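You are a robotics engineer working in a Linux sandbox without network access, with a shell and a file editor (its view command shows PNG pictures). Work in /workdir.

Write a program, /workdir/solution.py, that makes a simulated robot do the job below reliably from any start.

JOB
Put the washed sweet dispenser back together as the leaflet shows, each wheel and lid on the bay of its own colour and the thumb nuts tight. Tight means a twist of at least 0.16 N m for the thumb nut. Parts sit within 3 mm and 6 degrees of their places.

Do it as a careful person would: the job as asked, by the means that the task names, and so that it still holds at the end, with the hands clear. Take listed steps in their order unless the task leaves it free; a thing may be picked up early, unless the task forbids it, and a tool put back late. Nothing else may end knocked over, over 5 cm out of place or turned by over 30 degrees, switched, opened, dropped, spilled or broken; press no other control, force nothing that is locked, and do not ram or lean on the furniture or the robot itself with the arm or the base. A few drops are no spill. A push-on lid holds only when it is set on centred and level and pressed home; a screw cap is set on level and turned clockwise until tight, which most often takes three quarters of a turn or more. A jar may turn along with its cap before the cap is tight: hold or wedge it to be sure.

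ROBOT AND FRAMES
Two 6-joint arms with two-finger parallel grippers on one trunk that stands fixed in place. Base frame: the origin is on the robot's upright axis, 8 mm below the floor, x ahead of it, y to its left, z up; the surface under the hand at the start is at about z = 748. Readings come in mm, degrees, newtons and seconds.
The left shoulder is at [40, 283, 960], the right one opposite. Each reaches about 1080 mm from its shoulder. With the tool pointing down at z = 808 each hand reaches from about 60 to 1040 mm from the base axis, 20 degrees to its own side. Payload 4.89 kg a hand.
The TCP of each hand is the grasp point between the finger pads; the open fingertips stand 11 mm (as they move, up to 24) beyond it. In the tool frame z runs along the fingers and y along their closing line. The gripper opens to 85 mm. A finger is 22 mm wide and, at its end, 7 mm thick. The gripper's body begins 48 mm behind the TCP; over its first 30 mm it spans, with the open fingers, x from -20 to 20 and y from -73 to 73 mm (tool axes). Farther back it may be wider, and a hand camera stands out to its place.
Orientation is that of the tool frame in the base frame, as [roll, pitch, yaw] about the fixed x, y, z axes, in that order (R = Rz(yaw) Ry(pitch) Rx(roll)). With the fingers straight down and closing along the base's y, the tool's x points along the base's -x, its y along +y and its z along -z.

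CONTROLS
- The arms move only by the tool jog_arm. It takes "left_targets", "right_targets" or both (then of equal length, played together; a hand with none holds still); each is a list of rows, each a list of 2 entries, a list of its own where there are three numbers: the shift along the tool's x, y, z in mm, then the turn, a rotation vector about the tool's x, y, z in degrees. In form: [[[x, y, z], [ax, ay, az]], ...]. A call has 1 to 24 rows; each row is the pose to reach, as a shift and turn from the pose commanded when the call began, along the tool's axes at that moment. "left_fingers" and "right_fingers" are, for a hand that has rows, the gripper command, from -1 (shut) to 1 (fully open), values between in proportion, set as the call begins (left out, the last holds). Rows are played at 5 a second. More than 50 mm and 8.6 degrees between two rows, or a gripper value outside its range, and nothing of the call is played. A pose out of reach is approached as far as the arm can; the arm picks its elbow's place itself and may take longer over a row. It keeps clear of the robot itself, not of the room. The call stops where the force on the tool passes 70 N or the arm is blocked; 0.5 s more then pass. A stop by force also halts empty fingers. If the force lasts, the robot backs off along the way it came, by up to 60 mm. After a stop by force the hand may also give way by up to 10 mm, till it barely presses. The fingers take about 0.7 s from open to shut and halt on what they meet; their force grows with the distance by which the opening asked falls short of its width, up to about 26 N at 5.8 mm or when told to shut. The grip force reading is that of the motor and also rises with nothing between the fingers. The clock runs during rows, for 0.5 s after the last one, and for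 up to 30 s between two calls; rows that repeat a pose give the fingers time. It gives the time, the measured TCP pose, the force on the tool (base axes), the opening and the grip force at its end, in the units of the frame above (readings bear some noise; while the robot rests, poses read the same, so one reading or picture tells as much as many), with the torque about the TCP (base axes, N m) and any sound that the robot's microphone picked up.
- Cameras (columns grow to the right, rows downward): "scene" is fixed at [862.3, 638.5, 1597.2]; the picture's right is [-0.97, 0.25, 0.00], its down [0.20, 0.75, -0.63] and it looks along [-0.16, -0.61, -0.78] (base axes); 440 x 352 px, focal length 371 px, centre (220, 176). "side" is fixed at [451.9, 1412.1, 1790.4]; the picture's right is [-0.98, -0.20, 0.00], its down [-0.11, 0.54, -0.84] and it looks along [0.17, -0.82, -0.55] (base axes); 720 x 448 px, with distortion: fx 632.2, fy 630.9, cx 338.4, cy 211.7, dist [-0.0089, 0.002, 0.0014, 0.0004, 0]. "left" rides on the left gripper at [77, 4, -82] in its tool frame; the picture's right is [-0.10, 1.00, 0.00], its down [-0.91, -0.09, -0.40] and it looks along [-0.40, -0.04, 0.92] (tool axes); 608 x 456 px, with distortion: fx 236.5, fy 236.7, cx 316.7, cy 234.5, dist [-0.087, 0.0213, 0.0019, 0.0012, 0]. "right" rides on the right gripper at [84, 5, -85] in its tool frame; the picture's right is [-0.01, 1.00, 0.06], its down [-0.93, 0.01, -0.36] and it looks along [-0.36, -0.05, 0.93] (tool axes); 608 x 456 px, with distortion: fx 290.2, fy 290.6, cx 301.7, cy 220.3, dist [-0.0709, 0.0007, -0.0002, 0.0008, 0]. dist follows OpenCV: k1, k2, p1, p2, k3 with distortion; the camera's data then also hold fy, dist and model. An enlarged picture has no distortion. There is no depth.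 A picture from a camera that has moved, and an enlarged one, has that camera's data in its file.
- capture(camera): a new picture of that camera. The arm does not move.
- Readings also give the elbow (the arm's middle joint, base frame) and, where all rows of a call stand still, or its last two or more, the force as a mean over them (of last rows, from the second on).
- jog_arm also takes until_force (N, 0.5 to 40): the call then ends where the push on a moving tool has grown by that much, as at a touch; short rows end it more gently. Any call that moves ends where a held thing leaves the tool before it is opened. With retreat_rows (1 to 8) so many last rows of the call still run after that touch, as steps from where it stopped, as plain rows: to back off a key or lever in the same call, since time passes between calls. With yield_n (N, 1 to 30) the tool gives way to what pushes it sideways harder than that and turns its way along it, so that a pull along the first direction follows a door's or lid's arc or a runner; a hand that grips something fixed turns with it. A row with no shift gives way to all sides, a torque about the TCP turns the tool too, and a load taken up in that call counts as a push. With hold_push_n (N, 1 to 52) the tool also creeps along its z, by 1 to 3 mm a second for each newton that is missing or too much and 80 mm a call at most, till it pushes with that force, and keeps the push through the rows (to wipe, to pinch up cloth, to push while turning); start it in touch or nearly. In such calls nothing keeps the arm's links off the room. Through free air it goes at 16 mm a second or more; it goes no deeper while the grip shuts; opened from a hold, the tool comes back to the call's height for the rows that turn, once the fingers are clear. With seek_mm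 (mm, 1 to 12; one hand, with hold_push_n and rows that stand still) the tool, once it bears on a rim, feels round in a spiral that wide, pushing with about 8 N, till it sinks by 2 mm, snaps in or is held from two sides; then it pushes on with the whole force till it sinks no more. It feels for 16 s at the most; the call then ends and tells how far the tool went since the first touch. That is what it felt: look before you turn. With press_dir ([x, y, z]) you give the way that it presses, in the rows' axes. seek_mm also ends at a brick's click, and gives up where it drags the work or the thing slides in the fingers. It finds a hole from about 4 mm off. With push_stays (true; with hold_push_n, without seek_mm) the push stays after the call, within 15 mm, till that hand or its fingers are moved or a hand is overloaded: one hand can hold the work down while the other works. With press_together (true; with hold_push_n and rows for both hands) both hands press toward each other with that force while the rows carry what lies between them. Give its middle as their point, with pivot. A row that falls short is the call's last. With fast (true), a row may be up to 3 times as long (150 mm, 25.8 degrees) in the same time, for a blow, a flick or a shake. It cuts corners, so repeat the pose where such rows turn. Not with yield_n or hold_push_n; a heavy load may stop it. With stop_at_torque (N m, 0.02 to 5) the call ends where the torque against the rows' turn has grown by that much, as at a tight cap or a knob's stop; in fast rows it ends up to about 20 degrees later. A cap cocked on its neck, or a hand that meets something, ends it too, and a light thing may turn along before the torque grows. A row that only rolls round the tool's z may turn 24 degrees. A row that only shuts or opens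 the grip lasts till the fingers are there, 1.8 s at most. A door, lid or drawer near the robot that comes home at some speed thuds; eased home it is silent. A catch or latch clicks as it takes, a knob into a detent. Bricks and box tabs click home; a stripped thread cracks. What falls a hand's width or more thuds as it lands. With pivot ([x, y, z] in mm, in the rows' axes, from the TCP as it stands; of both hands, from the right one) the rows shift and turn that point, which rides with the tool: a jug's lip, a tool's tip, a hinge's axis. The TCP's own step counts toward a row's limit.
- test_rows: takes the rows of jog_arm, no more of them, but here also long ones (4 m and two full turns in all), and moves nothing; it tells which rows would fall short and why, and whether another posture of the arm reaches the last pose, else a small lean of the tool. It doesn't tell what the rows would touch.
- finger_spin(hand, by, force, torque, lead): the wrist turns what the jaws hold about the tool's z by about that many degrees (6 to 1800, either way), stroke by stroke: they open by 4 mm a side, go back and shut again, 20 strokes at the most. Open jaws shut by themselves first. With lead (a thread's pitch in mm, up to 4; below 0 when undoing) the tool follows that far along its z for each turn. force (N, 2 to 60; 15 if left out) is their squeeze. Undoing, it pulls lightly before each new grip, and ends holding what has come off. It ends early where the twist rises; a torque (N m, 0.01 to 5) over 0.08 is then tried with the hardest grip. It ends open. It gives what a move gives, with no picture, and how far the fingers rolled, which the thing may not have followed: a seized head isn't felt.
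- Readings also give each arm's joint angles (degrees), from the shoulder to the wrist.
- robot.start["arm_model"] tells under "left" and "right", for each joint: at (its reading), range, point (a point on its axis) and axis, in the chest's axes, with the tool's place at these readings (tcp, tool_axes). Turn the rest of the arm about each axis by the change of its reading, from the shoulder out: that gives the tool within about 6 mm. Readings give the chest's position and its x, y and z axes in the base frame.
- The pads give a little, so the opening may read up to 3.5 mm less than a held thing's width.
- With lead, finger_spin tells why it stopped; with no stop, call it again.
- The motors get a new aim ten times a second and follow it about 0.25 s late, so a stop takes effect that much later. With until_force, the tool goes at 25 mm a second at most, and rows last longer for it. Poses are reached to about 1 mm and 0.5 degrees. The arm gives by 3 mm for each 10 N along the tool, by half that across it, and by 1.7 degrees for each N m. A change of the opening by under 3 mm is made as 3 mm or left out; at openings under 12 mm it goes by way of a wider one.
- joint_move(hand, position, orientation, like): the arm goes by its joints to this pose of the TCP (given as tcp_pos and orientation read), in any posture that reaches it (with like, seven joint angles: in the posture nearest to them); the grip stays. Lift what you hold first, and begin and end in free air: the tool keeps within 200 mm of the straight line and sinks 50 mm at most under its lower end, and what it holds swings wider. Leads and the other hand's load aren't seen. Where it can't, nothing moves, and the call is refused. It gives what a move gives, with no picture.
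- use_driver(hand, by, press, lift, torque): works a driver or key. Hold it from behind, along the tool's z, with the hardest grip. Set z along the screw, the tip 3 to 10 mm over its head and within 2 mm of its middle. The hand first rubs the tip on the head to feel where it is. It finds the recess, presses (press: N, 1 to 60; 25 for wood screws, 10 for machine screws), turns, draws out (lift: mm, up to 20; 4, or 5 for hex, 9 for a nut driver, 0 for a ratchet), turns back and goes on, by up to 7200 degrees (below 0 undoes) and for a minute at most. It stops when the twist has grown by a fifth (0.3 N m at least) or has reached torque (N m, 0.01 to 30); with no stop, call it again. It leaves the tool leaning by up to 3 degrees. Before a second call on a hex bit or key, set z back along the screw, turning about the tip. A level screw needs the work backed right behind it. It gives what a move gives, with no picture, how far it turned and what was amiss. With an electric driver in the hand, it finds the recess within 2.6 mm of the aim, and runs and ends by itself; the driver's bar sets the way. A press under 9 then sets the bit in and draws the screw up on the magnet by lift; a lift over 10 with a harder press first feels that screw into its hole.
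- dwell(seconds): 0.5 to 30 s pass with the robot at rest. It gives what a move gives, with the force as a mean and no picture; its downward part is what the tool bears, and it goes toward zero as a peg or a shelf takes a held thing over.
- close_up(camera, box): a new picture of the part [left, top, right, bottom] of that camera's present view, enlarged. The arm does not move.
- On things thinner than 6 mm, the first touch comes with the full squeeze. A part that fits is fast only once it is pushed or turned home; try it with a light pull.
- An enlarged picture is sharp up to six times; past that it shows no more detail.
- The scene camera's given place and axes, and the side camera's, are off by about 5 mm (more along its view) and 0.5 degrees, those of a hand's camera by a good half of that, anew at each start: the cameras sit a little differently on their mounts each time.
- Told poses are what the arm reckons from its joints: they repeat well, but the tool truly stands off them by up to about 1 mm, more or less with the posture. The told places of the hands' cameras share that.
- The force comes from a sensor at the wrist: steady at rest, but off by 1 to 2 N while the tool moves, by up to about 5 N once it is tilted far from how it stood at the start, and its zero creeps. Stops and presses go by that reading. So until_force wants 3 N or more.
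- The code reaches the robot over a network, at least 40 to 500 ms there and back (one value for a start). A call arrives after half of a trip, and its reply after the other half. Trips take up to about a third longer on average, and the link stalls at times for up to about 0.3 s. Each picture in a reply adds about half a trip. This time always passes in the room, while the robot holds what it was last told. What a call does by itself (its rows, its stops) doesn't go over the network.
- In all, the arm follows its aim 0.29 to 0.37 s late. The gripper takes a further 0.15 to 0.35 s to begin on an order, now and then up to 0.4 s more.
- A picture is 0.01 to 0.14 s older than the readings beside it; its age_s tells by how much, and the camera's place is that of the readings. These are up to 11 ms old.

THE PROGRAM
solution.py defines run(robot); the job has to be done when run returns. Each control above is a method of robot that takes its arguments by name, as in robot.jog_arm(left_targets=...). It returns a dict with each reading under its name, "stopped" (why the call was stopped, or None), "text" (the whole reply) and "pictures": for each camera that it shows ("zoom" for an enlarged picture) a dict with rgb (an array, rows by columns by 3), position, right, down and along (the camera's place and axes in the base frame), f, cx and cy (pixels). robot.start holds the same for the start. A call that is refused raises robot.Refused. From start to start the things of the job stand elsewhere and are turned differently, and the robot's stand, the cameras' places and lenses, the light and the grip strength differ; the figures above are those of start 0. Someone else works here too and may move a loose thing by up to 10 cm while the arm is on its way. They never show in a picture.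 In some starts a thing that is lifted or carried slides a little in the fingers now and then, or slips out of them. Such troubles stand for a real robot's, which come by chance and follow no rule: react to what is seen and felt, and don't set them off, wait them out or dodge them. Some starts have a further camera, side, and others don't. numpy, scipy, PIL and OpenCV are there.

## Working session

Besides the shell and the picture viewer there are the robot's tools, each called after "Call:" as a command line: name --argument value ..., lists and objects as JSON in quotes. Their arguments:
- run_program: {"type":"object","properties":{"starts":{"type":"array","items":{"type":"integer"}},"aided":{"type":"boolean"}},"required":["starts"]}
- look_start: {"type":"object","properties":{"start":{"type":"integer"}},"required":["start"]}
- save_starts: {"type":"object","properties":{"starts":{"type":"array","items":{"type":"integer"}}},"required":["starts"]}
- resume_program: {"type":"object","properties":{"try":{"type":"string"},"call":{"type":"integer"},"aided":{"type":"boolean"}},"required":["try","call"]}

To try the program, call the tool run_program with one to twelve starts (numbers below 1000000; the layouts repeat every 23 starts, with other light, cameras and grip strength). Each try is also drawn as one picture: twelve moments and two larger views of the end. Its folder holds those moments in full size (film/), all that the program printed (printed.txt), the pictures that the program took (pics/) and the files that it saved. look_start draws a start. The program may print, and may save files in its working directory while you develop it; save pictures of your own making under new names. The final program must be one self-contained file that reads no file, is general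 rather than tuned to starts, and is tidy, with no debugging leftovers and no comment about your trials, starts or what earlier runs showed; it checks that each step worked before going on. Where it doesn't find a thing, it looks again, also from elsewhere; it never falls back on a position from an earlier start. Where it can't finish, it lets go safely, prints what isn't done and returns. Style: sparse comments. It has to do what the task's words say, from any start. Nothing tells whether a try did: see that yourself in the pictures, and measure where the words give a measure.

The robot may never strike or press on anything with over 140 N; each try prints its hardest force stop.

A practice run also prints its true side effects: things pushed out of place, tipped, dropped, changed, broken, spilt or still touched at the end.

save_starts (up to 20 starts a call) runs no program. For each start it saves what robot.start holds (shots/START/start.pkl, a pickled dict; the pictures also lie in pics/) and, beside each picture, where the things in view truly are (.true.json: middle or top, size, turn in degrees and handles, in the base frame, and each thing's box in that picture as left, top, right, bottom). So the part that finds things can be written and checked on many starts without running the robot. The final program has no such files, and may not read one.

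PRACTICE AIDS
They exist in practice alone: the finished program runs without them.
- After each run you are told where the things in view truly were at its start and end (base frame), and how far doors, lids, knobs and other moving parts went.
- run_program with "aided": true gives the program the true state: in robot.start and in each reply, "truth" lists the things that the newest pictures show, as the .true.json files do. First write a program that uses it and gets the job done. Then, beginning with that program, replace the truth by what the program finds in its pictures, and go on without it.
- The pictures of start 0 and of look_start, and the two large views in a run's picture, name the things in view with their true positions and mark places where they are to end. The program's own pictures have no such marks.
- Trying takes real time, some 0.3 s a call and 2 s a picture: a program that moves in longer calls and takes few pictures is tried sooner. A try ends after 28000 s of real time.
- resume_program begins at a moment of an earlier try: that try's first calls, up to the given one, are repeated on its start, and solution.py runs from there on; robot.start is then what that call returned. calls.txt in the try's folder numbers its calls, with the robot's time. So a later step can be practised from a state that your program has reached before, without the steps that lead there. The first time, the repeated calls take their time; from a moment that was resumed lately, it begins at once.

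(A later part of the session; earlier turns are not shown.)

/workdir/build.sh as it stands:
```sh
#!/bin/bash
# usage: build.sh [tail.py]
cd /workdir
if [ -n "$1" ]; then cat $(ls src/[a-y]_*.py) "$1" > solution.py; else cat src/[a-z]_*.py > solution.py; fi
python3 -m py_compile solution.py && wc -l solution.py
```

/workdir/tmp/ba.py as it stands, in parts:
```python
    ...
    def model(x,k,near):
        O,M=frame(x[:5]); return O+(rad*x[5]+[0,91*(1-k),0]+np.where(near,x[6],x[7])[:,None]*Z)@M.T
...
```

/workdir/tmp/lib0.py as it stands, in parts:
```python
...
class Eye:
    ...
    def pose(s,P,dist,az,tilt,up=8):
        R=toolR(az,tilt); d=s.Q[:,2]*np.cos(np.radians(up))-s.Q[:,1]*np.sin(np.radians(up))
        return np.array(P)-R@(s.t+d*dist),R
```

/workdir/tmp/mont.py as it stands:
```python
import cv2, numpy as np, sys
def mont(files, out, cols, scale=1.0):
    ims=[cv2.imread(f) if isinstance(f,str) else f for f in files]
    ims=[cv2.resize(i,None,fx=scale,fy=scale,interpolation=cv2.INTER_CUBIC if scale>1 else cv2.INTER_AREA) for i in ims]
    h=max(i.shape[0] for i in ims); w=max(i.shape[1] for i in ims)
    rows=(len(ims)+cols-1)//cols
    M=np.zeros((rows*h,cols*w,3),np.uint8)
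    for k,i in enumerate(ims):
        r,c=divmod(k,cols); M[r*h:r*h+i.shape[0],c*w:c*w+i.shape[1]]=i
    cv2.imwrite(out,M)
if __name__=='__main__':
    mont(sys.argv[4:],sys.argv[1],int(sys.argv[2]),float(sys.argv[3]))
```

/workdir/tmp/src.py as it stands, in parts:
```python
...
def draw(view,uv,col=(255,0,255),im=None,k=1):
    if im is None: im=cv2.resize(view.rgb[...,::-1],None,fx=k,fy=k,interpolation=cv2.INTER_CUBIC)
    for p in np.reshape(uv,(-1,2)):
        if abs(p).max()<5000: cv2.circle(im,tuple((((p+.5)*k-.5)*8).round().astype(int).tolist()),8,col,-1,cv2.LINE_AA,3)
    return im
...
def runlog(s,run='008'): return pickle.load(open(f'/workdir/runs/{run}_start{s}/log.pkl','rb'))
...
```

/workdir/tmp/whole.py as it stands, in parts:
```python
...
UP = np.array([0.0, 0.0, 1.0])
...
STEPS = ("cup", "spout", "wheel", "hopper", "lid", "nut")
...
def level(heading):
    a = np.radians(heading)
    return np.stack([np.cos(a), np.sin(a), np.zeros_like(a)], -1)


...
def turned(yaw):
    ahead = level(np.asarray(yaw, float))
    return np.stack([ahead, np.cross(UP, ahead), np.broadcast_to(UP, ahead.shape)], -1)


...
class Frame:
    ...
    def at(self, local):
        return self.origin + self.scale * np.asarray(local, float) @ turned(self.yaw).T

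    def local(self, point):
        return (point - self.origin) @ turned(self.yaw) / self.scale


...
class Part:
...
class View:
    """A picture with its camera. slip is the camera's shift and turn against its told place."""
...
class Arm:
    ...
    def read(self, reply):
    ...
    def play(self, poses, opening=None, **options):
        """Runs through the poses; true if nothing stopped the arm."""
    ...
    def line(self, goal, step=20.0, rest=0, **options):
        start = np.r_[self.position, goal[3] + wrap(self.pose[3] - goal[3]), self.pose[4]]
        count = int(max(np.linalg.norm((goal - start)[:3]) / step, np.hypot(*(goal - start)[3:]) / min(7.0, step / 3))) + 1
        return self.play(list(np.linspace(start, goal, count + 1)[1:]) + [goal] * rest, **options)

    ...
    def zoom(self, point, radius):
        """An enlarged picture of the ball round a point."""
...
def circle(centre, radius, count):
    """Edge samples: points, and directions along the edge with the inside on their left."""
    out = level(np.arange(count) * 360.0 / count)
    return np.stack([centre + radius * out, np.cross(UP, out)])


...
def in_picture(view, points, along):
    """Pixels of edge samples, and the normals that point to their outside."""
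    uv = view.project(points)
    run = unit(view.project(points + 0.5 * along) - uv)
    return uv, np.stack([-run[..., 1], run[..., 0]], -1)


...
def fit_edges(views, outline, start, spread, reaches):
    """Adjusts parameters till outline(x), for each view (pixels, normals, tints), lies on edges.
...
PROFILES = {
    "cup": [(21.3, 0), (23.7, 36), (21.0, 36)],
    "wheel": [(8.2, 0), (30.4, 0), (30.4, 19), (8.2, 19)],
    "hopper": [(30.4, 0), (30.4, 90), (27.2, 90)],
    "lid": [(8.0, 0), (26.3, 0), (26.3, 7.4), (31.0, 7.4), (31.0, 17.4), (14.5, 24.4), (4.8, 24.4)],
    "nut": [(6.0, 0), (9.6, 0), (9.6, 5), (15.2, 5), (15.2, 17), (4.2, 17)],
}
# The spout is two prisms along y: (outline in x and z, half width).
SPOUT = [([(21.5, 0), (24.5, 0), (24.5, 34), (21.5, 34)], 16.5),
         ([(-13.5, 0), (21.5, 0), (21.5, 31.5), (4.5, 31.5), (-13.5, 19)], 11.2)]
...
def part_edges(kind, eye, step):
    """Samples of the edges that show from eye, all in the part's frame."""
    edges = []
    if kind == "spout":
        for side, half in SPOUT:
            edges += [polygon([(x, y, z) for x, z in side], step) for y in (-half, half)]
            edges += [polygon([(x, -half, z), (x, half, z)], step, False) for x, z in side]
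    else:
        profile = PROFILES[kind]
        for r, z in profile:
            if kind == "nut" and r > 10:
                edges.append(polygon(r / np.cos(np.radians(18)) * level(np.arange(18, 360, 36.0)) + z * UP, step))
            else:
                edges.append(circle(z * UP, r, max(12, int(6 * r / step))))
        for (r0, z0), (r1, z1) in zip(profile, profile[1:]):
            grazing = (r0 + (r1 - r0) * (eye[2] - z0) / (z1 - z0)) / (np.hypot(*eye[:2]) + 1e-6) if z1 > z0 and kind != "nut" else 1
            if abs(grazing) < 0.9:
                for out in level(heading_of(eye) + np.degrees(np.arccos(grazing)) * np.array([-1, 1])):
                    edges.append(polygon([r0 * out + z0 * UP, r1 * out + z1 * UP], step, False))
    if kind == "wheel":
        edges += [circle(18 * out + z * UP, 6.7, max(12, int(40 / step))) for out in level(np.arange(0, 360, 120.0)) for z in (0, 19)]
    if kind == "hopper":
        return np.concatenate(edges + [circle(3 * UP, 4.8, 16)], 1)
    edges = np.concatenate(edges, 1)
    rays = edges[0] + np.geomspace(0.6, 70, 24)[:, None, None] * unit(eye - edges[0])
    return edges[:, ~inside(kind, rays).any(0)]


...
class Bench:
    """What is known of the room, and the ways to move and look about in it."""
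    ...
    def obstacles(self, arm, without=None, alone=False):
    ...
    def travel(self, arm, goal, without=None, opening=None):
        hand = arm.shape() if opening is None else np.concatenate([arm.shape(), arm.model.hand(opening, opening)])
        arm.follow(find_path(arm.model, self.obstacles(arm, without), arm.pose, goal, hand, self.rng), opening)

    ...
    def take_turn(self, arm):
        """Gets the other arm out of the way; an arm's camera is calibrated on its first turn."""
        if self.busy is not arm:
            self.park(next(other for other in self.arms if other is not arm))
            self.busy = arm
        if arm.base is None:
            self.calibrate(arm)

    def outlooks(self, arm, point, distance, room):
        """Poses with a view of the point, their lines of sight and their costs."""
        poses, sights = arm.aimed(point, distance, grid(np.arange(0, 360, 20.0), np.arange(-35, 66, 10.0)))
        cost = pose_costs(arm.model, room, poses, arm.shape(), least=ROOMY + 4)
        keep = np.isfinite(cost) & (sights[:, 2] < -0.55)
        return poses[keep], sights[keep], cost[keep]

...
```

View /workdir/tmp/a.png

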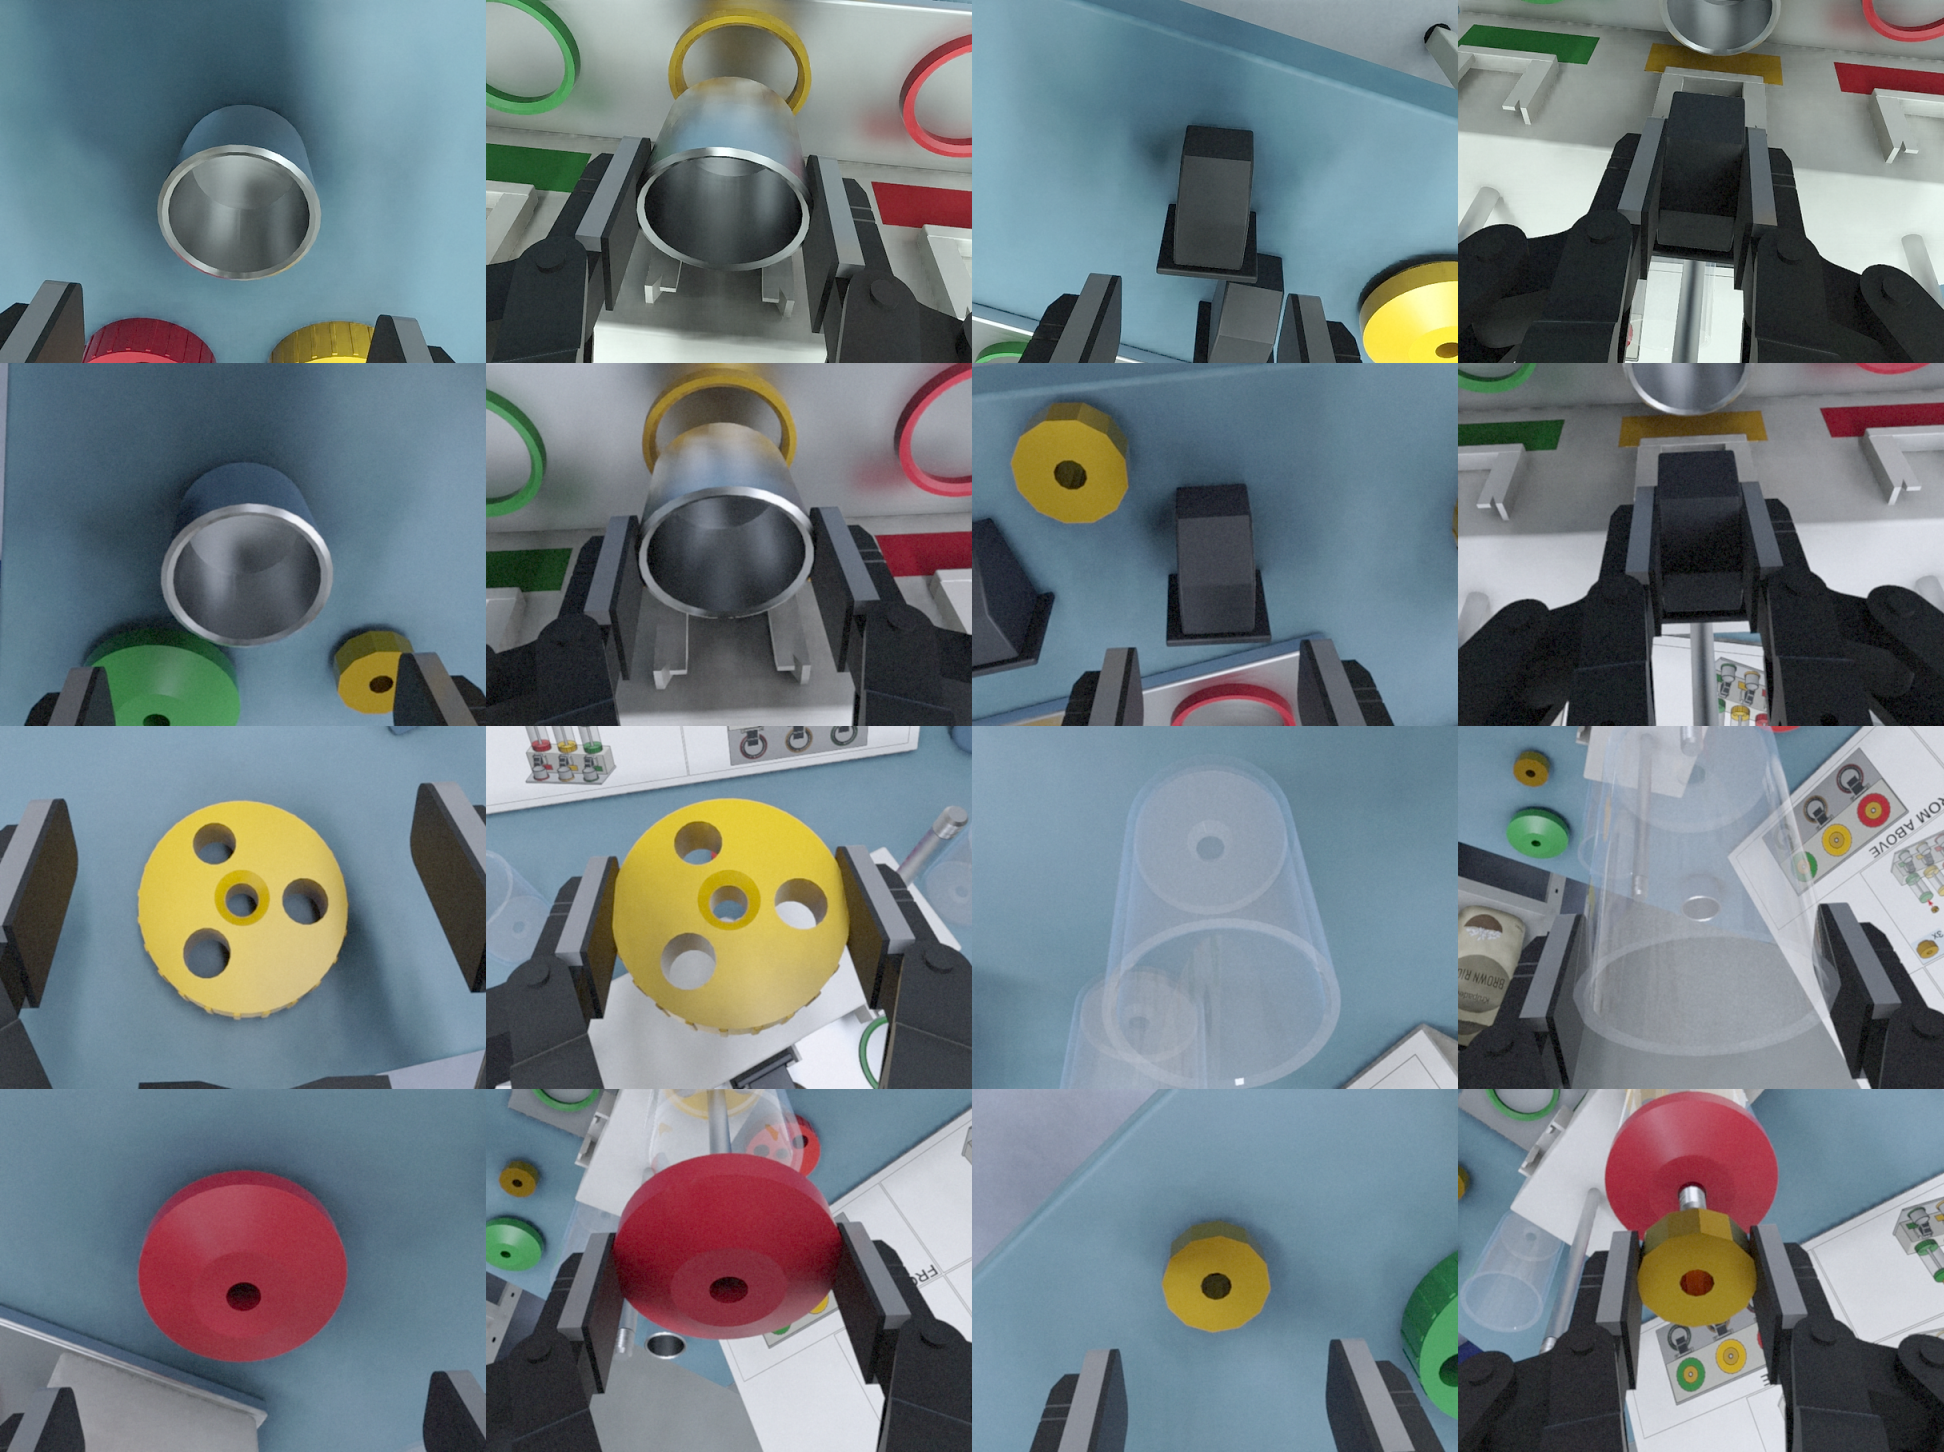

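```bash
cd /workdir && cat > tmp/x_meas.py <<'E'
import pickle, time
NAMES={'catch cup':'cup','spout':'spout','portion wheel':'wheel','hopper':'hopper','hopper lid':'lid','thumb nut':'nut'}
def true_parts(reply):
    out=[]
    for t in reply['truth']['things'] if isinstance(reply['truth'],dict) else reply['truth']:
        k=NAMES[t['name']]; foot=np.array(list(t['centre'][:2])+list(t['foot_top_z'][:1]),float); yaw=t['yaw']
        if k=='spout': yaw+=90; foot=foot-5.5*level(np.array(yaw))
        out.append(Part(k,foot,yaw))
    return out
def pack(v):
    p=dict(v.picture); p['rgb']=cv2.imencode('.png',p['rgb'])[1]; return p,cv2.imencode('.png',v.hidden)[1]
def run(robot):
    b = Bench(robot); shots=[]; log={}
    try:
        for arm in b.arms:
            arm.line(np.r_[arm.position[:2], max(arm.position[2], 1080), arm.pose[3:]])
        arm = min(b.arms, key=lambda a: np.linalg.norm(a.model.shoulder[:2] - b.mat.origin[:2]))
        b.take_turn(arm); b.mat.origin[2]=b.leaflet.origin[2]=b.table
        log=dict(base=(arm.base.origin,arm.base.yaw,arm.base.scale),slip=arm.slip,shots=shots)
        point=b.leaflet.at([80,-130,175])
        poses,sights,cost=b.outlooks(arm,point,330,b.obstacles(arm))
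        if len(poses):
            b.travel(arm,poses[np.argmax(sights@turned(b.leaflet.yaw)@[0.9,0,-0.42])])
            shots.append(('leaflet',point,0,pack(arm.zoom(point,70))))
            shots.append(('leaflet',point,0,pack(arm.zoom(b.leaflet.at([30,0,60]),120))))
        b.parts=true_parts(robot.start); b.surveyed=True
        for k in STEPS:
            p=min((p for p in b.parts if p.kind==k),key=lambda p:abs(np.linalg.norm(p.foot-arm.model.shoulder)-650))
            point=p.foot+KINDS[k].height/2*UP
            room=b.obstacles(arm); room.floor+=40
            poses,sights,cost=b.outlooks(arm,point,230,room)
            keep=cost<3; poses,sights=poses[keep],sights[keep]
            chosen=[np.argmin(sights[:,2])]
            for n in range(5 if k=='spout' else 3): chosen.append(np.argmin((sights@sights[chosen].T).max(1)))
            for c in chosen:
                b.travel(arm,poses[c]); arm.play([arm.pose]*2)
                shots.append((k,p.foot,p.yaw,pack(arm.zoom(point,60 if k=='hopper' else 38))))
    except Trouble as e:
        print('trouble', e)
    finally:
        pickle.dump(log, open('log.pkl', 'wb'))
E
./build.sh tmp/x_meas.py
```

```text
1092 solution.py
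```

Call:
run_program --starts '[3,7,10]' --aided true

```text
start 3: the program ran to its end; ended at 276 s after 117 calls; force stops 0; side effects: none; picture: runs/013_start3/film.png
truly, at the start (base frame, mm): catch cup middle [445.0, -558.0, 752.0], turned -44.0 degrees; spout middle [590.0, -733.0, 751.0], turned 134.0 degrees; portion wheel middle [502.0, -656.0, 744.0], turned 132.0 degrees; hopper middle [804.0, -543.0, 778.0], turned 39.0 degrees; hopper lid middle [619.0, -199.0, 746.0], turned 123.0 degrees; catch cup middle [907.0, -395.0, 752.0], turned 102.0 degrees; spout middle [566.0, -341.0, 751.0], turned -121.0 degrees; portion wheel middle [550.0, -590.0, 744.0], turned -29.0 degrees; hopper middle [691.0, -600.0, 778.0], turned -107.0 degrees; hopper lid middle [598.0, -272.0, 746.0], turned -174.0 degrees; catch cup middle [702.0, -707.0, 752.0], turned 120.0 degrees; spout middle [511.0, -334.0, 751.0], turned -114.0 degrees; portion wheel middle [695.0, -115.0, 744.0], turned -135.0 degrees; hopper middle [956.0, -278.0, 778.0], turned -127.0 degrees; hopper lid middle [787.0, -145.0, 746.0], turned 129.0 degrees; thumb nut middle [882.0, -275.0, 743.0], turned 161.0 degrees
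truly, at the end (base frame, mm): catch cup middle [445.0, -558.0, 752.0], turned -44.0 degrees; spout middle [590.0, -733.0, 751.0], turned 134.0 degrees; portion wheel middle [502.0, -656.0, 744.0], turned 132.0 degrees; hopper middle [804.0, -543.0, 778.0], turned 39.0 degrees; hopper lid middle [619.0, -199.0, 746.0], turned 123.0 degrees; catch cup middle [907.0, -395.0, 752.0], turned 102.0 degrees; spout middle [566.0, -341.0, 751.0], turned -121.0 degrees; portion wheel middle [550.0, -590.0, 744.0], turned -29.0 degrees; hopper middle [691.0, -600.0, 778.0], turned -107.0 degrees; hopper lid middle [598.0, -272.0, 746.0], turned -174.0 degrees; catch cup middle [702.0, -707.0, 752.0], turned 120.0 degrees; spout middle [511.0, -334.0, 751.0], turned -114.0 degrees; portion wheel middle [695.0, -115.0, 744.0], turned -135.0 degrees; hopper middle [956.0, -278.0, 778.0], turned -127.0 degrees; hopper lid middle [787.0, -145.0, 746.0], turned 129.0 degrees; thumb nut middle [882.0, -275.0, 743.0], turned 161.0 degrees
right Frame(origin=array([ 648.59548028, -391.87731564,  734.63267752]), yaw=np.float64(318.9800912614708), scale=np.float64(0.9628378267570639)) [-1.99 -2.95  4.31  0.17  0.26 -0.05] 0.92

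start 7: the program ran to its end; ended at 295 s after 115 calls; force stops 0; side effects: none; picture: runs/013_start7/film.png
truly, at the start (base frame, mm): catch cup middle [697.0, -806.0, 752.0], turned -47.0 degrees; spout middle [556.0, -291.0, 750.0], turned -125.0 degrees; portion wheel middle [764.0, -553.0, 743.0], turned -65.0 degrees; hopper middle [852.0, -371.0, 779.0], turned 123.0 degrees; hopper lid middle [745.0, -268.0, 745.0], turned 174.0 degrees; catch cup middle [829.0, -169.0, 752.0], turned -87.0 degrees; spout middle [519.0, -362.0, 750.0], turned -112.0 degrees; portion wheel middle [614.0, -196.0, 743.0], turned -17.0 degrees; hopper middle [619.0, -654.0, 779.0], turned -154.0 degrees; hopper lid middle [424.0, -534.0, 745.0], turned 168.0 degrees; catch cup middle [471.0, -651.0, 752.0], turned 129.0 degrees; spout middle [479.0, -412.0, 750.0], turned -93.0 degrees; portion wheel middle [757.0, -108.0, 743.0], turned 99.0 degrees; hopper middle [889.0, -285.0, 779.0], turned 126.0 degrees; hopper lid middle [528.0, -702.0, 745.0], turned -134.0 degrees; thumb nut middle [660.0, -114.0, 742.0], turned 73.0 degrees
truly, at the end (base frame, mm): catch cup middle [697.0, -806.0, 752.0], turned -47.0 degrees; spout middle [556.0, -291.0, 750.0], turned -125.0 degrees; portion wheel middle [764.0, -553.0, 743.0], turned -65.0 degrees; hopper middle [852.0, -371.0, 779.0], turned 123.0 degrees; hopper lid middle [745.0, -268.0, 745.0], turned 174.0 degrees; catch cup middle [829.0, -169.0, 752.0], turned -87.0 degrees; spout middle [519.0, -362.0, 750.0], turned -112.0 degrees; portion wheel middle [614.0, -196.0, 743.0], turned -17.0 degrees; hopper middle [619.0, -654.0, 779.0], turned -154.0 degrees; hopper lid middle [424.0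, -534.0, 745.0], turned 168.0 degrees; catch cup middle [471.0, -651.0, 752.0], turned 129.0 degrees; spout middle [479.0, -412.0, 750.0], turned -93.0 degrees; portion wheel middle [757.0, -108.0, 743.0], turned 99.0 degrees; hopper middle [889.0, -285.0, 779.0], turned 126.0 degrees; hopper lid middle [528.0, -702.0, 745.0], turned -134.0 degrees; thumb nut middle [660.0, -114.0, 742.0], turned 73.0 degrees
right Frame(origin=array([ 610.14959219, -427.84238707,  732.44721959]), yaw=np.float64(342.41248929624675), scale=np.float64(1.0129922289326674)) [ 0.42  0.66 -8.22  0.35 -0.08 -0.02] 0.81

start 10: the program ran to its end; ended at 276 s after 113 calls; force stops 0; side effects: none; picture: runs/013_start10/film.png
truly, at the start (base frame, mm): catch cup middle [631.0, -141.0, 758.0], turned 38.0 degrees; spout middle [692.0, 178.0, 757.0], turned -157.0 degrees; portion wheel middle [938.0, 156.0, 750.0], turned 34.0 degrees; hopper middle [982.0, -151.0, 783.0], turned -169.0 degrees; hopper lid middle [409.0, 105.0, 752.0], turned 18.0 degrees; catch cup middle [836.0, -148.0, 758.0], turned -92.0 degrees; spout middle [656.0, 142.0, 757.0], turned -163.0 degrees; portion wheel middle [867.0, 49.0, 750.0], turned 120.0 degrees; hopper middle [496.0, -111.0, 783.0], turned 164.0 degrees; hopper lid middle [492.0, 136.0, 752.0], turned 27.0 degrees; catch cup middle [564.0, 118.0, 758.0], turned 158.0 degrees; spout middle [352.0, -79.0, 757.0], turned 14.0 degrees; portion wheel middle [726.0, -147.0, 750.0], turned -143.0 degrees; hopper middle [916.0, -95.0, 783.0], turned 101.0 degrees; hopper lid middle [442.0, -320.0, 752.0], turned 18.0 degrees; thumb nut middle [877.0, 224.0, 749.0], turned -49.0 degrees
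truly, at the end (base frame, mm): catch cup middle [631.0, -141.0, 758.0], turned 38.0 degrees; spout middle [692.0, 178.0, 757.0], turned -157.0 degrees; portion wheel middle [938.0, 156.0, 750.0], turned 34.0 degrees; hopper middle [982.0, -151.0, 783.0], turned -169.0 degrees; hopper lid middle [409.0, 105.0, 752.0], turned 18.0 degrees; catch cup middle [836.0, -148.0, 758.0], turned -92.0 degrees; spout middle [656.0, 142.0, 757.0], turned -163.0 degrees; portion wheel middle [867.0, 49.0, 750.0], turned 120.0 degrees; hopper middle [496.0, -111.0, 783.0], turned 164.0 degrees; hopper lid middle [492.0, 136.0, 752.0], turned 27.0 degrees; catch cup middle [564.0, 118.0, 758.0], turned 158.0 degrees; spout middle [352.0, -79.0, 757.0], turned 14.0 degrees; portion wheel middle [726.0, -147.0, 750.0], turned -143.0 degrees; hopper middle [916.0, -95.0, 783.0], turned 101.0 degrees; hopper lid middle [442.0, -320.0, 752.0], turned 18.0 degrees; thumb nut middle [877.0, 224.0, 749.0], turned -49.0 degrees
right Frame(origin=array([655.29551549,  37.19840435, 741.1295539 ]), yaw=np.float64(283.44815834147994), scale=np.float64(0.9248659597919997)) [-0.21  3.08  6.7   0.3   0.06 -0.08] 0.89
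```

```bash
cd /workdir && cat >> tmp/src.py <<'E'
def unpack(pk,slip):
    p,h=pk; p=dict(p); p['rgb']=cv2.imdecode(p['rgb'],1); return View(p,slip,cv2.imdecode(h,0))
def bright(rgb,g=.6): return (255*(rgb[...,::-1]/255.)**g).astype('u1')
E
cat > tmp/t4.py <<'E'
from src import *
ims=[]
for s in (3,7,10):
    L=runlog(s,'013')
    for k,f,y,pk in L['shots']:
        if k in sys.argv[1:]: ims.append(bright(unpack(pk,L['slip']).rgb,1 if k=='leaflet' else .6))
mont(ims[:12],'tmp/a.png',4 if len(ims)>6 else 3,0.8 if len(ims)>6 else 1)
E
python3 tmp/t4.py leaflet; cp tmp/a.png tmp/b.png; python3 tmp/t4.py spout nut; ls runs/013_start3 runs/013_start3/pics | head -20
```

```text
runs/013_start3:
calls.txt
film
film.png
log.pkl
pics
printed.txt
solution.py

runs/013_start3/pics:
000_left.json
000_left.png
000_right.json
000_right.png
000_scene.json
000_scene.png
000_side.json
000_side.png
008_zoom.json
008_zoom.png
```

View /workdir/tmp/b.png

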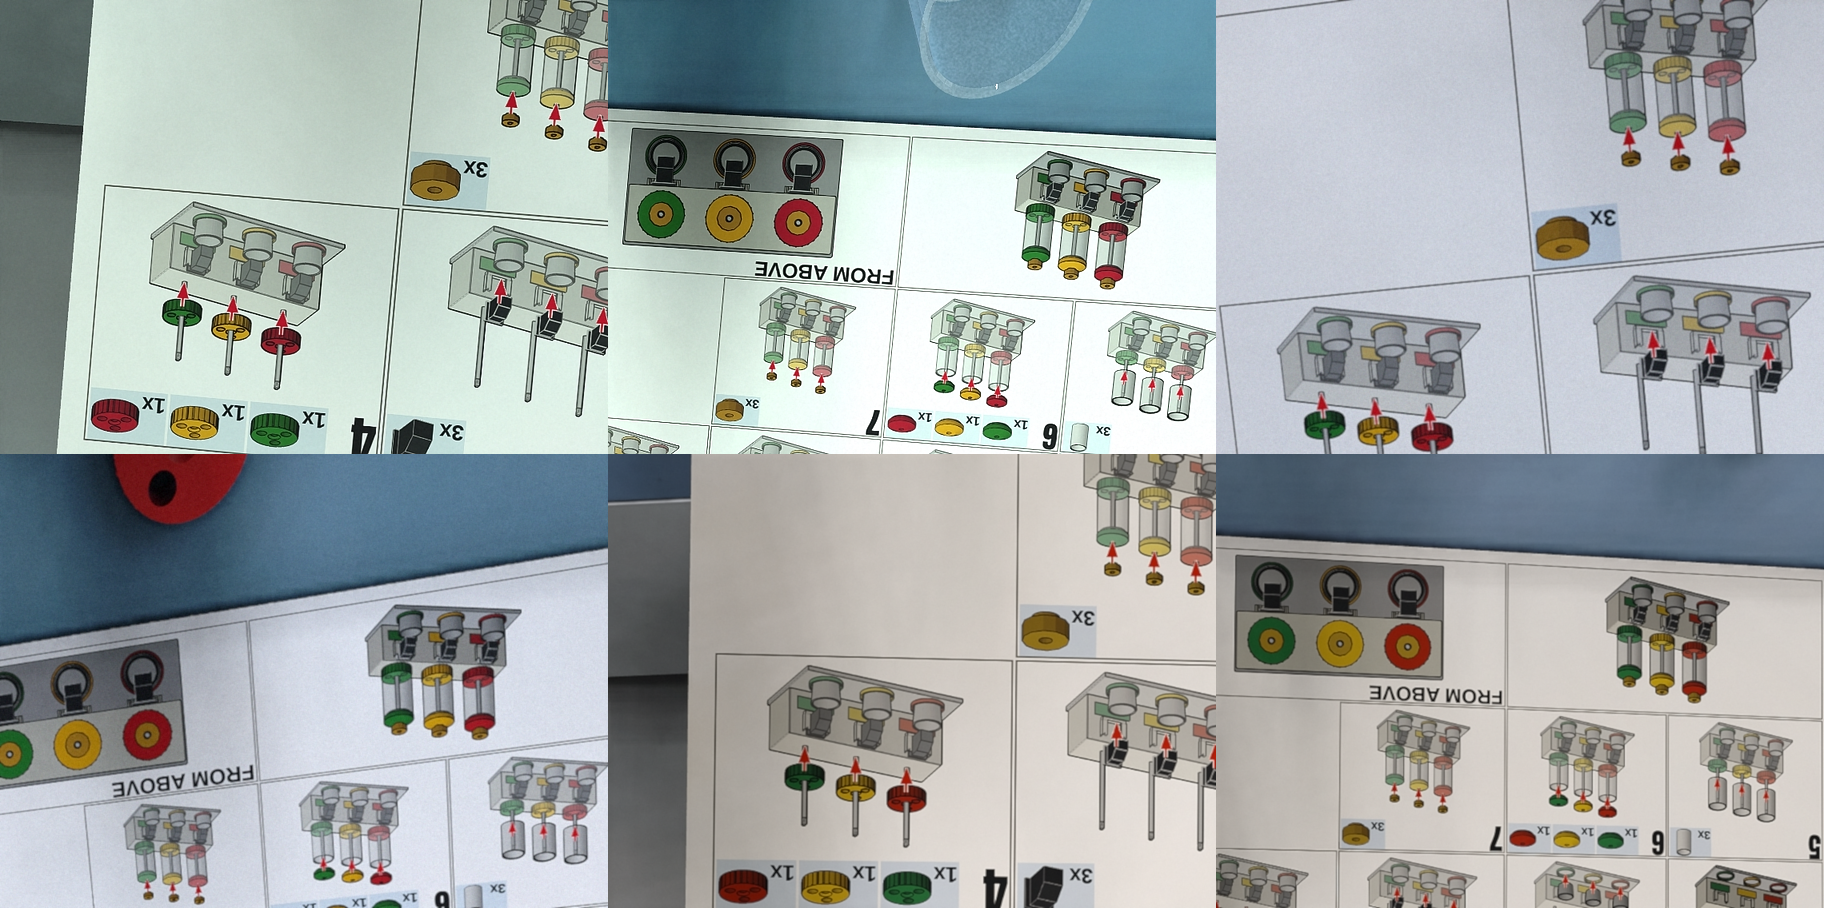

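View /workdir/tmp/a.png

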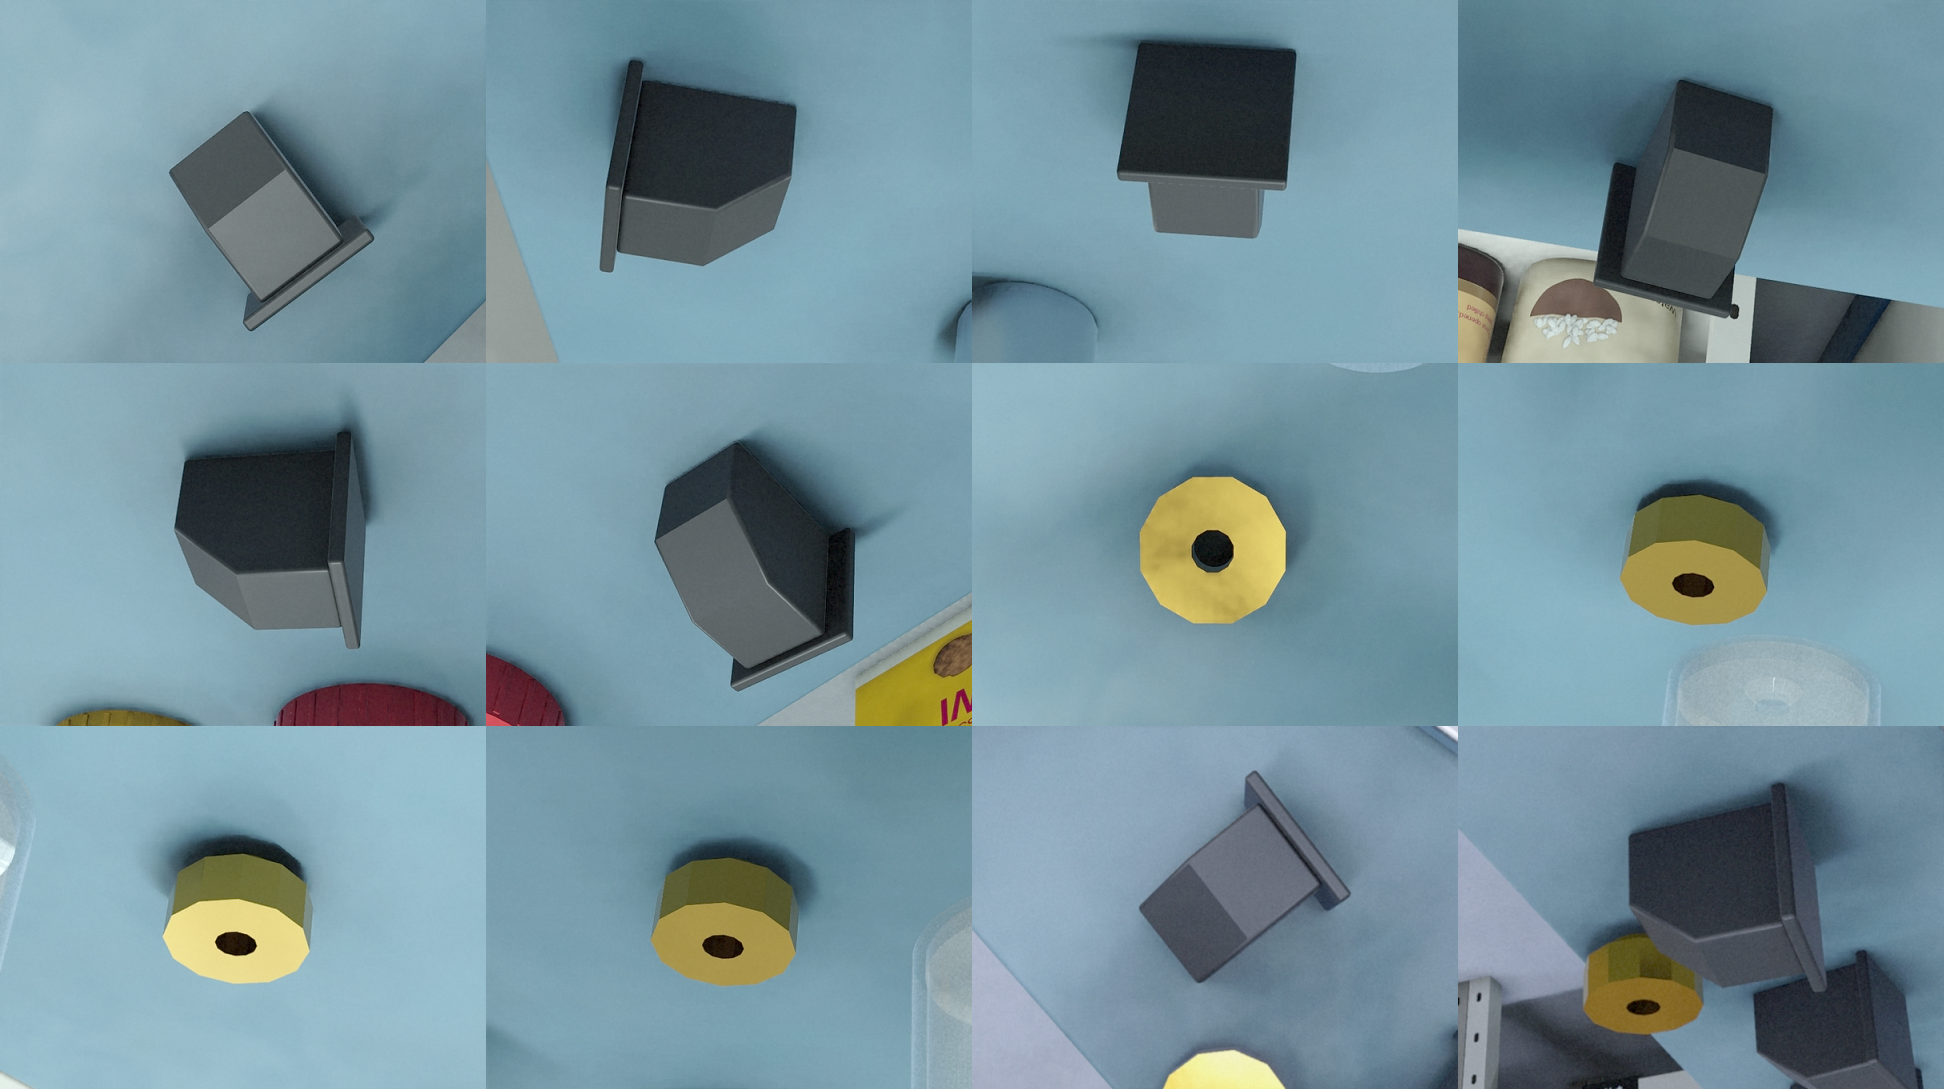

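```bash
cd /workdir && cat > tmp/t4.py <<'E'
from src import *
L=runlog(3,'013'); v=unpack(L['shots'][0][3],L['slip']); im=v.rgb[190:456,80:360][::-1,::-1,::-1]
cv2.imwrite('tmp/b.png',cv2.resize(im,None,fx=4,fy=4,interpolation=cv2.INTER_CUBIC))
E
python3 tmp/t4.py
python3 - <<'E'
import re
p='/workdir/src/f_parts.py'; t=open(p).read()
t=t.replace("r / np.cos(np.radians(18)) * level(np.arange(18, 360, 36.0))","r / np.cos(np.radians(15)) * level(np.arange(15, 360, 30.0))").replace("(15.2, 5), (15.2, 17)","(15.5, 5), (15.5, 17)")
t=t.replace("circle(18 * out + z * UP, 6.7, max(12, int(40 / step))) for out in level(np.arange(0, 360, 120.0)) for z in (0, 19)]","circle(POCKETS[0] * out + z * UP, POCKETS[1], max(12, int(40 / step)))\n                  for out in level(np.arange(0, 360, 120.0)) for z in (0, profile[-1][1])]")
t=t.replace("# The spout is two","POCKETS = [18.0, 6.7]  # the wheel's three holes: how far out, and their radius\n# The spout is two")
open(p,'w').write(t)
E
cat > tmp/t_dims.py <<'E'
from src import *
import whole
def setp(k,x):
    if k=='cup': PROFILES[k]=[(x[0],0),(x[1],x[2]),(x[3],x[2])]
    if k=='wheel': PROFILES[k]=[(x[2],0),(x[0],0),(x[0],x[1]),(x[2],x[1])]; POCKETS[:]=x[3:5]
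    if k=='hopper': PROFILES[k]=[(x[0],0),(x[0],x[1]),(x[2],x[1])]
    if k=='lid': PROFILES[k]=[(8,0),(26.3,0),(26.3,x[1]),(x[0],x[1]),(x[0],x[2]),(x[3],x[4]),(x[5],x[4])]
    if k=='nut': PROFILES[k]=[(6,0),(9.6,0),(9.6,x[1]),(x[0],x[1]),(x[0],x[2]),(x[3],x[2])]
    if k=='spout':
        t,H,W,f,h,kx,fh,w=x
        SPOUT[:]=[([(24.5-t,0),(24.5,0),(24.5,H),(24.5-t,H)],W),([(f,0),(24.5-t,0),(24.5-t,h),(kx,h),(f,fh)],w)]
X0=dict(cup=[21.3,23.7,36,21],wheel=[30.4,19,8.2,18,6.7],hopper=[30.4,90,27.2],lid=[30.6,7.4,17.4,14.5,24.4,4.8],nut=[15.5,5,17,4.2],spout=[3,34,16.5,-13.5,31.5,4.5,19,11.2])
ims=[]
for k in sys.argv[1:] or STEPS:
  for s in (3,7,10):
    L=runlog(s,'013'); sc=L['base'][2]; sh=[x for x in L['shots'] if x[0]==k]; V=[unpack(x[3],L['slip']) for x in sh]
    foot=np.r_[sh[0][1][:2],L['base'][0][2]]; yaw=sh[0][2]+15*(k=='nut'); n=len(X0[k])
    x=np.r_[X0[k],0,0,0,0]; spread=np.r_[np.full(n,3.),5,5,.3 if k in('lid','nut') else 3,10]
    for reach in (24,14,8,5,3,2):
        setp(k,x[:n]); fr=Frame(foot+x[n:n+3],yaw+x[-1],sc)
        eyes=[fr.local(v.origin) for v in V]; E0=[part_edges(k,e,1.5) for e in eyes]
        # derivative of each sample against each size, by nearest neighbour
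        J=[]
        for e,E in zip(eyes,E0):
            cols=[]
            for i in range(n):
                y=x[:n].copy(); y[i]+=1e-4; setp(k,y); E1=part_edges(k,e,1.5)
                j=np.linalg.norm(E[0][:,None]-E1[0][None],axis=-1).argmin(1); d=(E1[0][j]-E[0])/1e-4; d[np.linalg.norm(d,axis=1)>3]=0; cols.append(d)
            J.append(np.stack(cols,-1))
        xs=x.copy()
        def outline(t):
            fr=Frame(foot+t[n:n+3],yaw+t[-1],sc)
            return [(*in_picture(v,fr.at(E[0]+j@(t-xs)[:n]),E[1]@turned(fr.yaw).T),None) for v,E,j in zip(V,E0,J)]
        x,share=fit_edges(V,outline,x,spread,(reach,))
    print(k,s,round(sc,3),x[:n],x[n:],round(share,2))
    if s==7:
        for v,o in list(zip(V,outline(x)))[1:3]: ims.append(draw(v,o[0],im=bright(v.rgb)))
mont(ims,'tmp/a.png',4,.8)
E
python3 tmp/t_dims.py
```

```text
cup 3 0.963 [21.3  20.65 34.82 20.65] [-0.25 -1.21  1.82  8.17] 0.54
cup 7 1.013 [21.57 20.57 34.8  20.57] [-0.62  0.61  2.54 21.32] 0.59
cup 10 0.925 [21.33 20.71 34.43 20.7 ] [-0.37  0.04  1.83 -8.86] 0.46
spout 3 0.963 [  3.16  33.45  16.33 -13.03  31.37   1.87  18.84  10.9 ] [-0.36 -0.91  0.85 -0.24] 0.61
spout 7 1.013 [ -0.01  33.68  16.36 -12.53  31.75   2.1   18.64  10.75] [-0.58  0.33  1.08  0.27] 0.53
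spout 10 0.925 [  0.01  33.42  16.27 -12.95  31.6    1.83  18.62  10.63] [-0.32 -0.18  0.94 -0.4 ] 0.44
wheel 3 0.963 [30.75 19.08  8.23 18.57  6.78] [ 0.08 -1.11  0.47 -0.41] 0.92
wheel 7 1.013 [30.73 19.1   8.19 18.54  6.71] [-0.46  0.04  1.12  0.31] 0.53
wheel 10 0.925 [30.7  19.08  8.21 18.53  6.72] [-0.22 -0.79  0.65  0.1 ] 0.6
hopper 3 0.963 [30.24 88.32 30.22] [ 0.43 -0.82  2.36 -3.1 ] 0.63
hopper 7 1.013 [30.17 87.83 30.17] [ -0.68   0.13   3.61 -12.  ] 0.6
hopper 10 0.925 [29.5  88.05 29.2 ] [-0.64 -0.95  3.2  -2.81] 0.36
lid 3 0.963 [30.78  5.13 14.7  14.85 22.14  5.03] [ 0.61 -0.9   2.58 35.59] 0.79
lid 7 1.013 [30.71 11.72 21.3  14.83 28.77  4.95] [ 0.14  0.35 -3.13  0.38] 0.57
lid 10 0.925 [30.67  4.87 14.46 14.81 22.02  4.97] [ 0.39 -0.25  3.06  0.68] 0.6
nut 3 0.963 [15.42  5.06 16.77  4.47] [ 0.27 -0.99  0.81 -0.32] 0.74
nut 7 1.013 [15.39  4.7  16.41  4.39] [-0.42  0.31  1.81 -0.1 ] 0.67
nut 10 0.925 [15.39  5.98 17.65  4.41] [-0.09 -0.02 -0.09  0.11] 0.59
```

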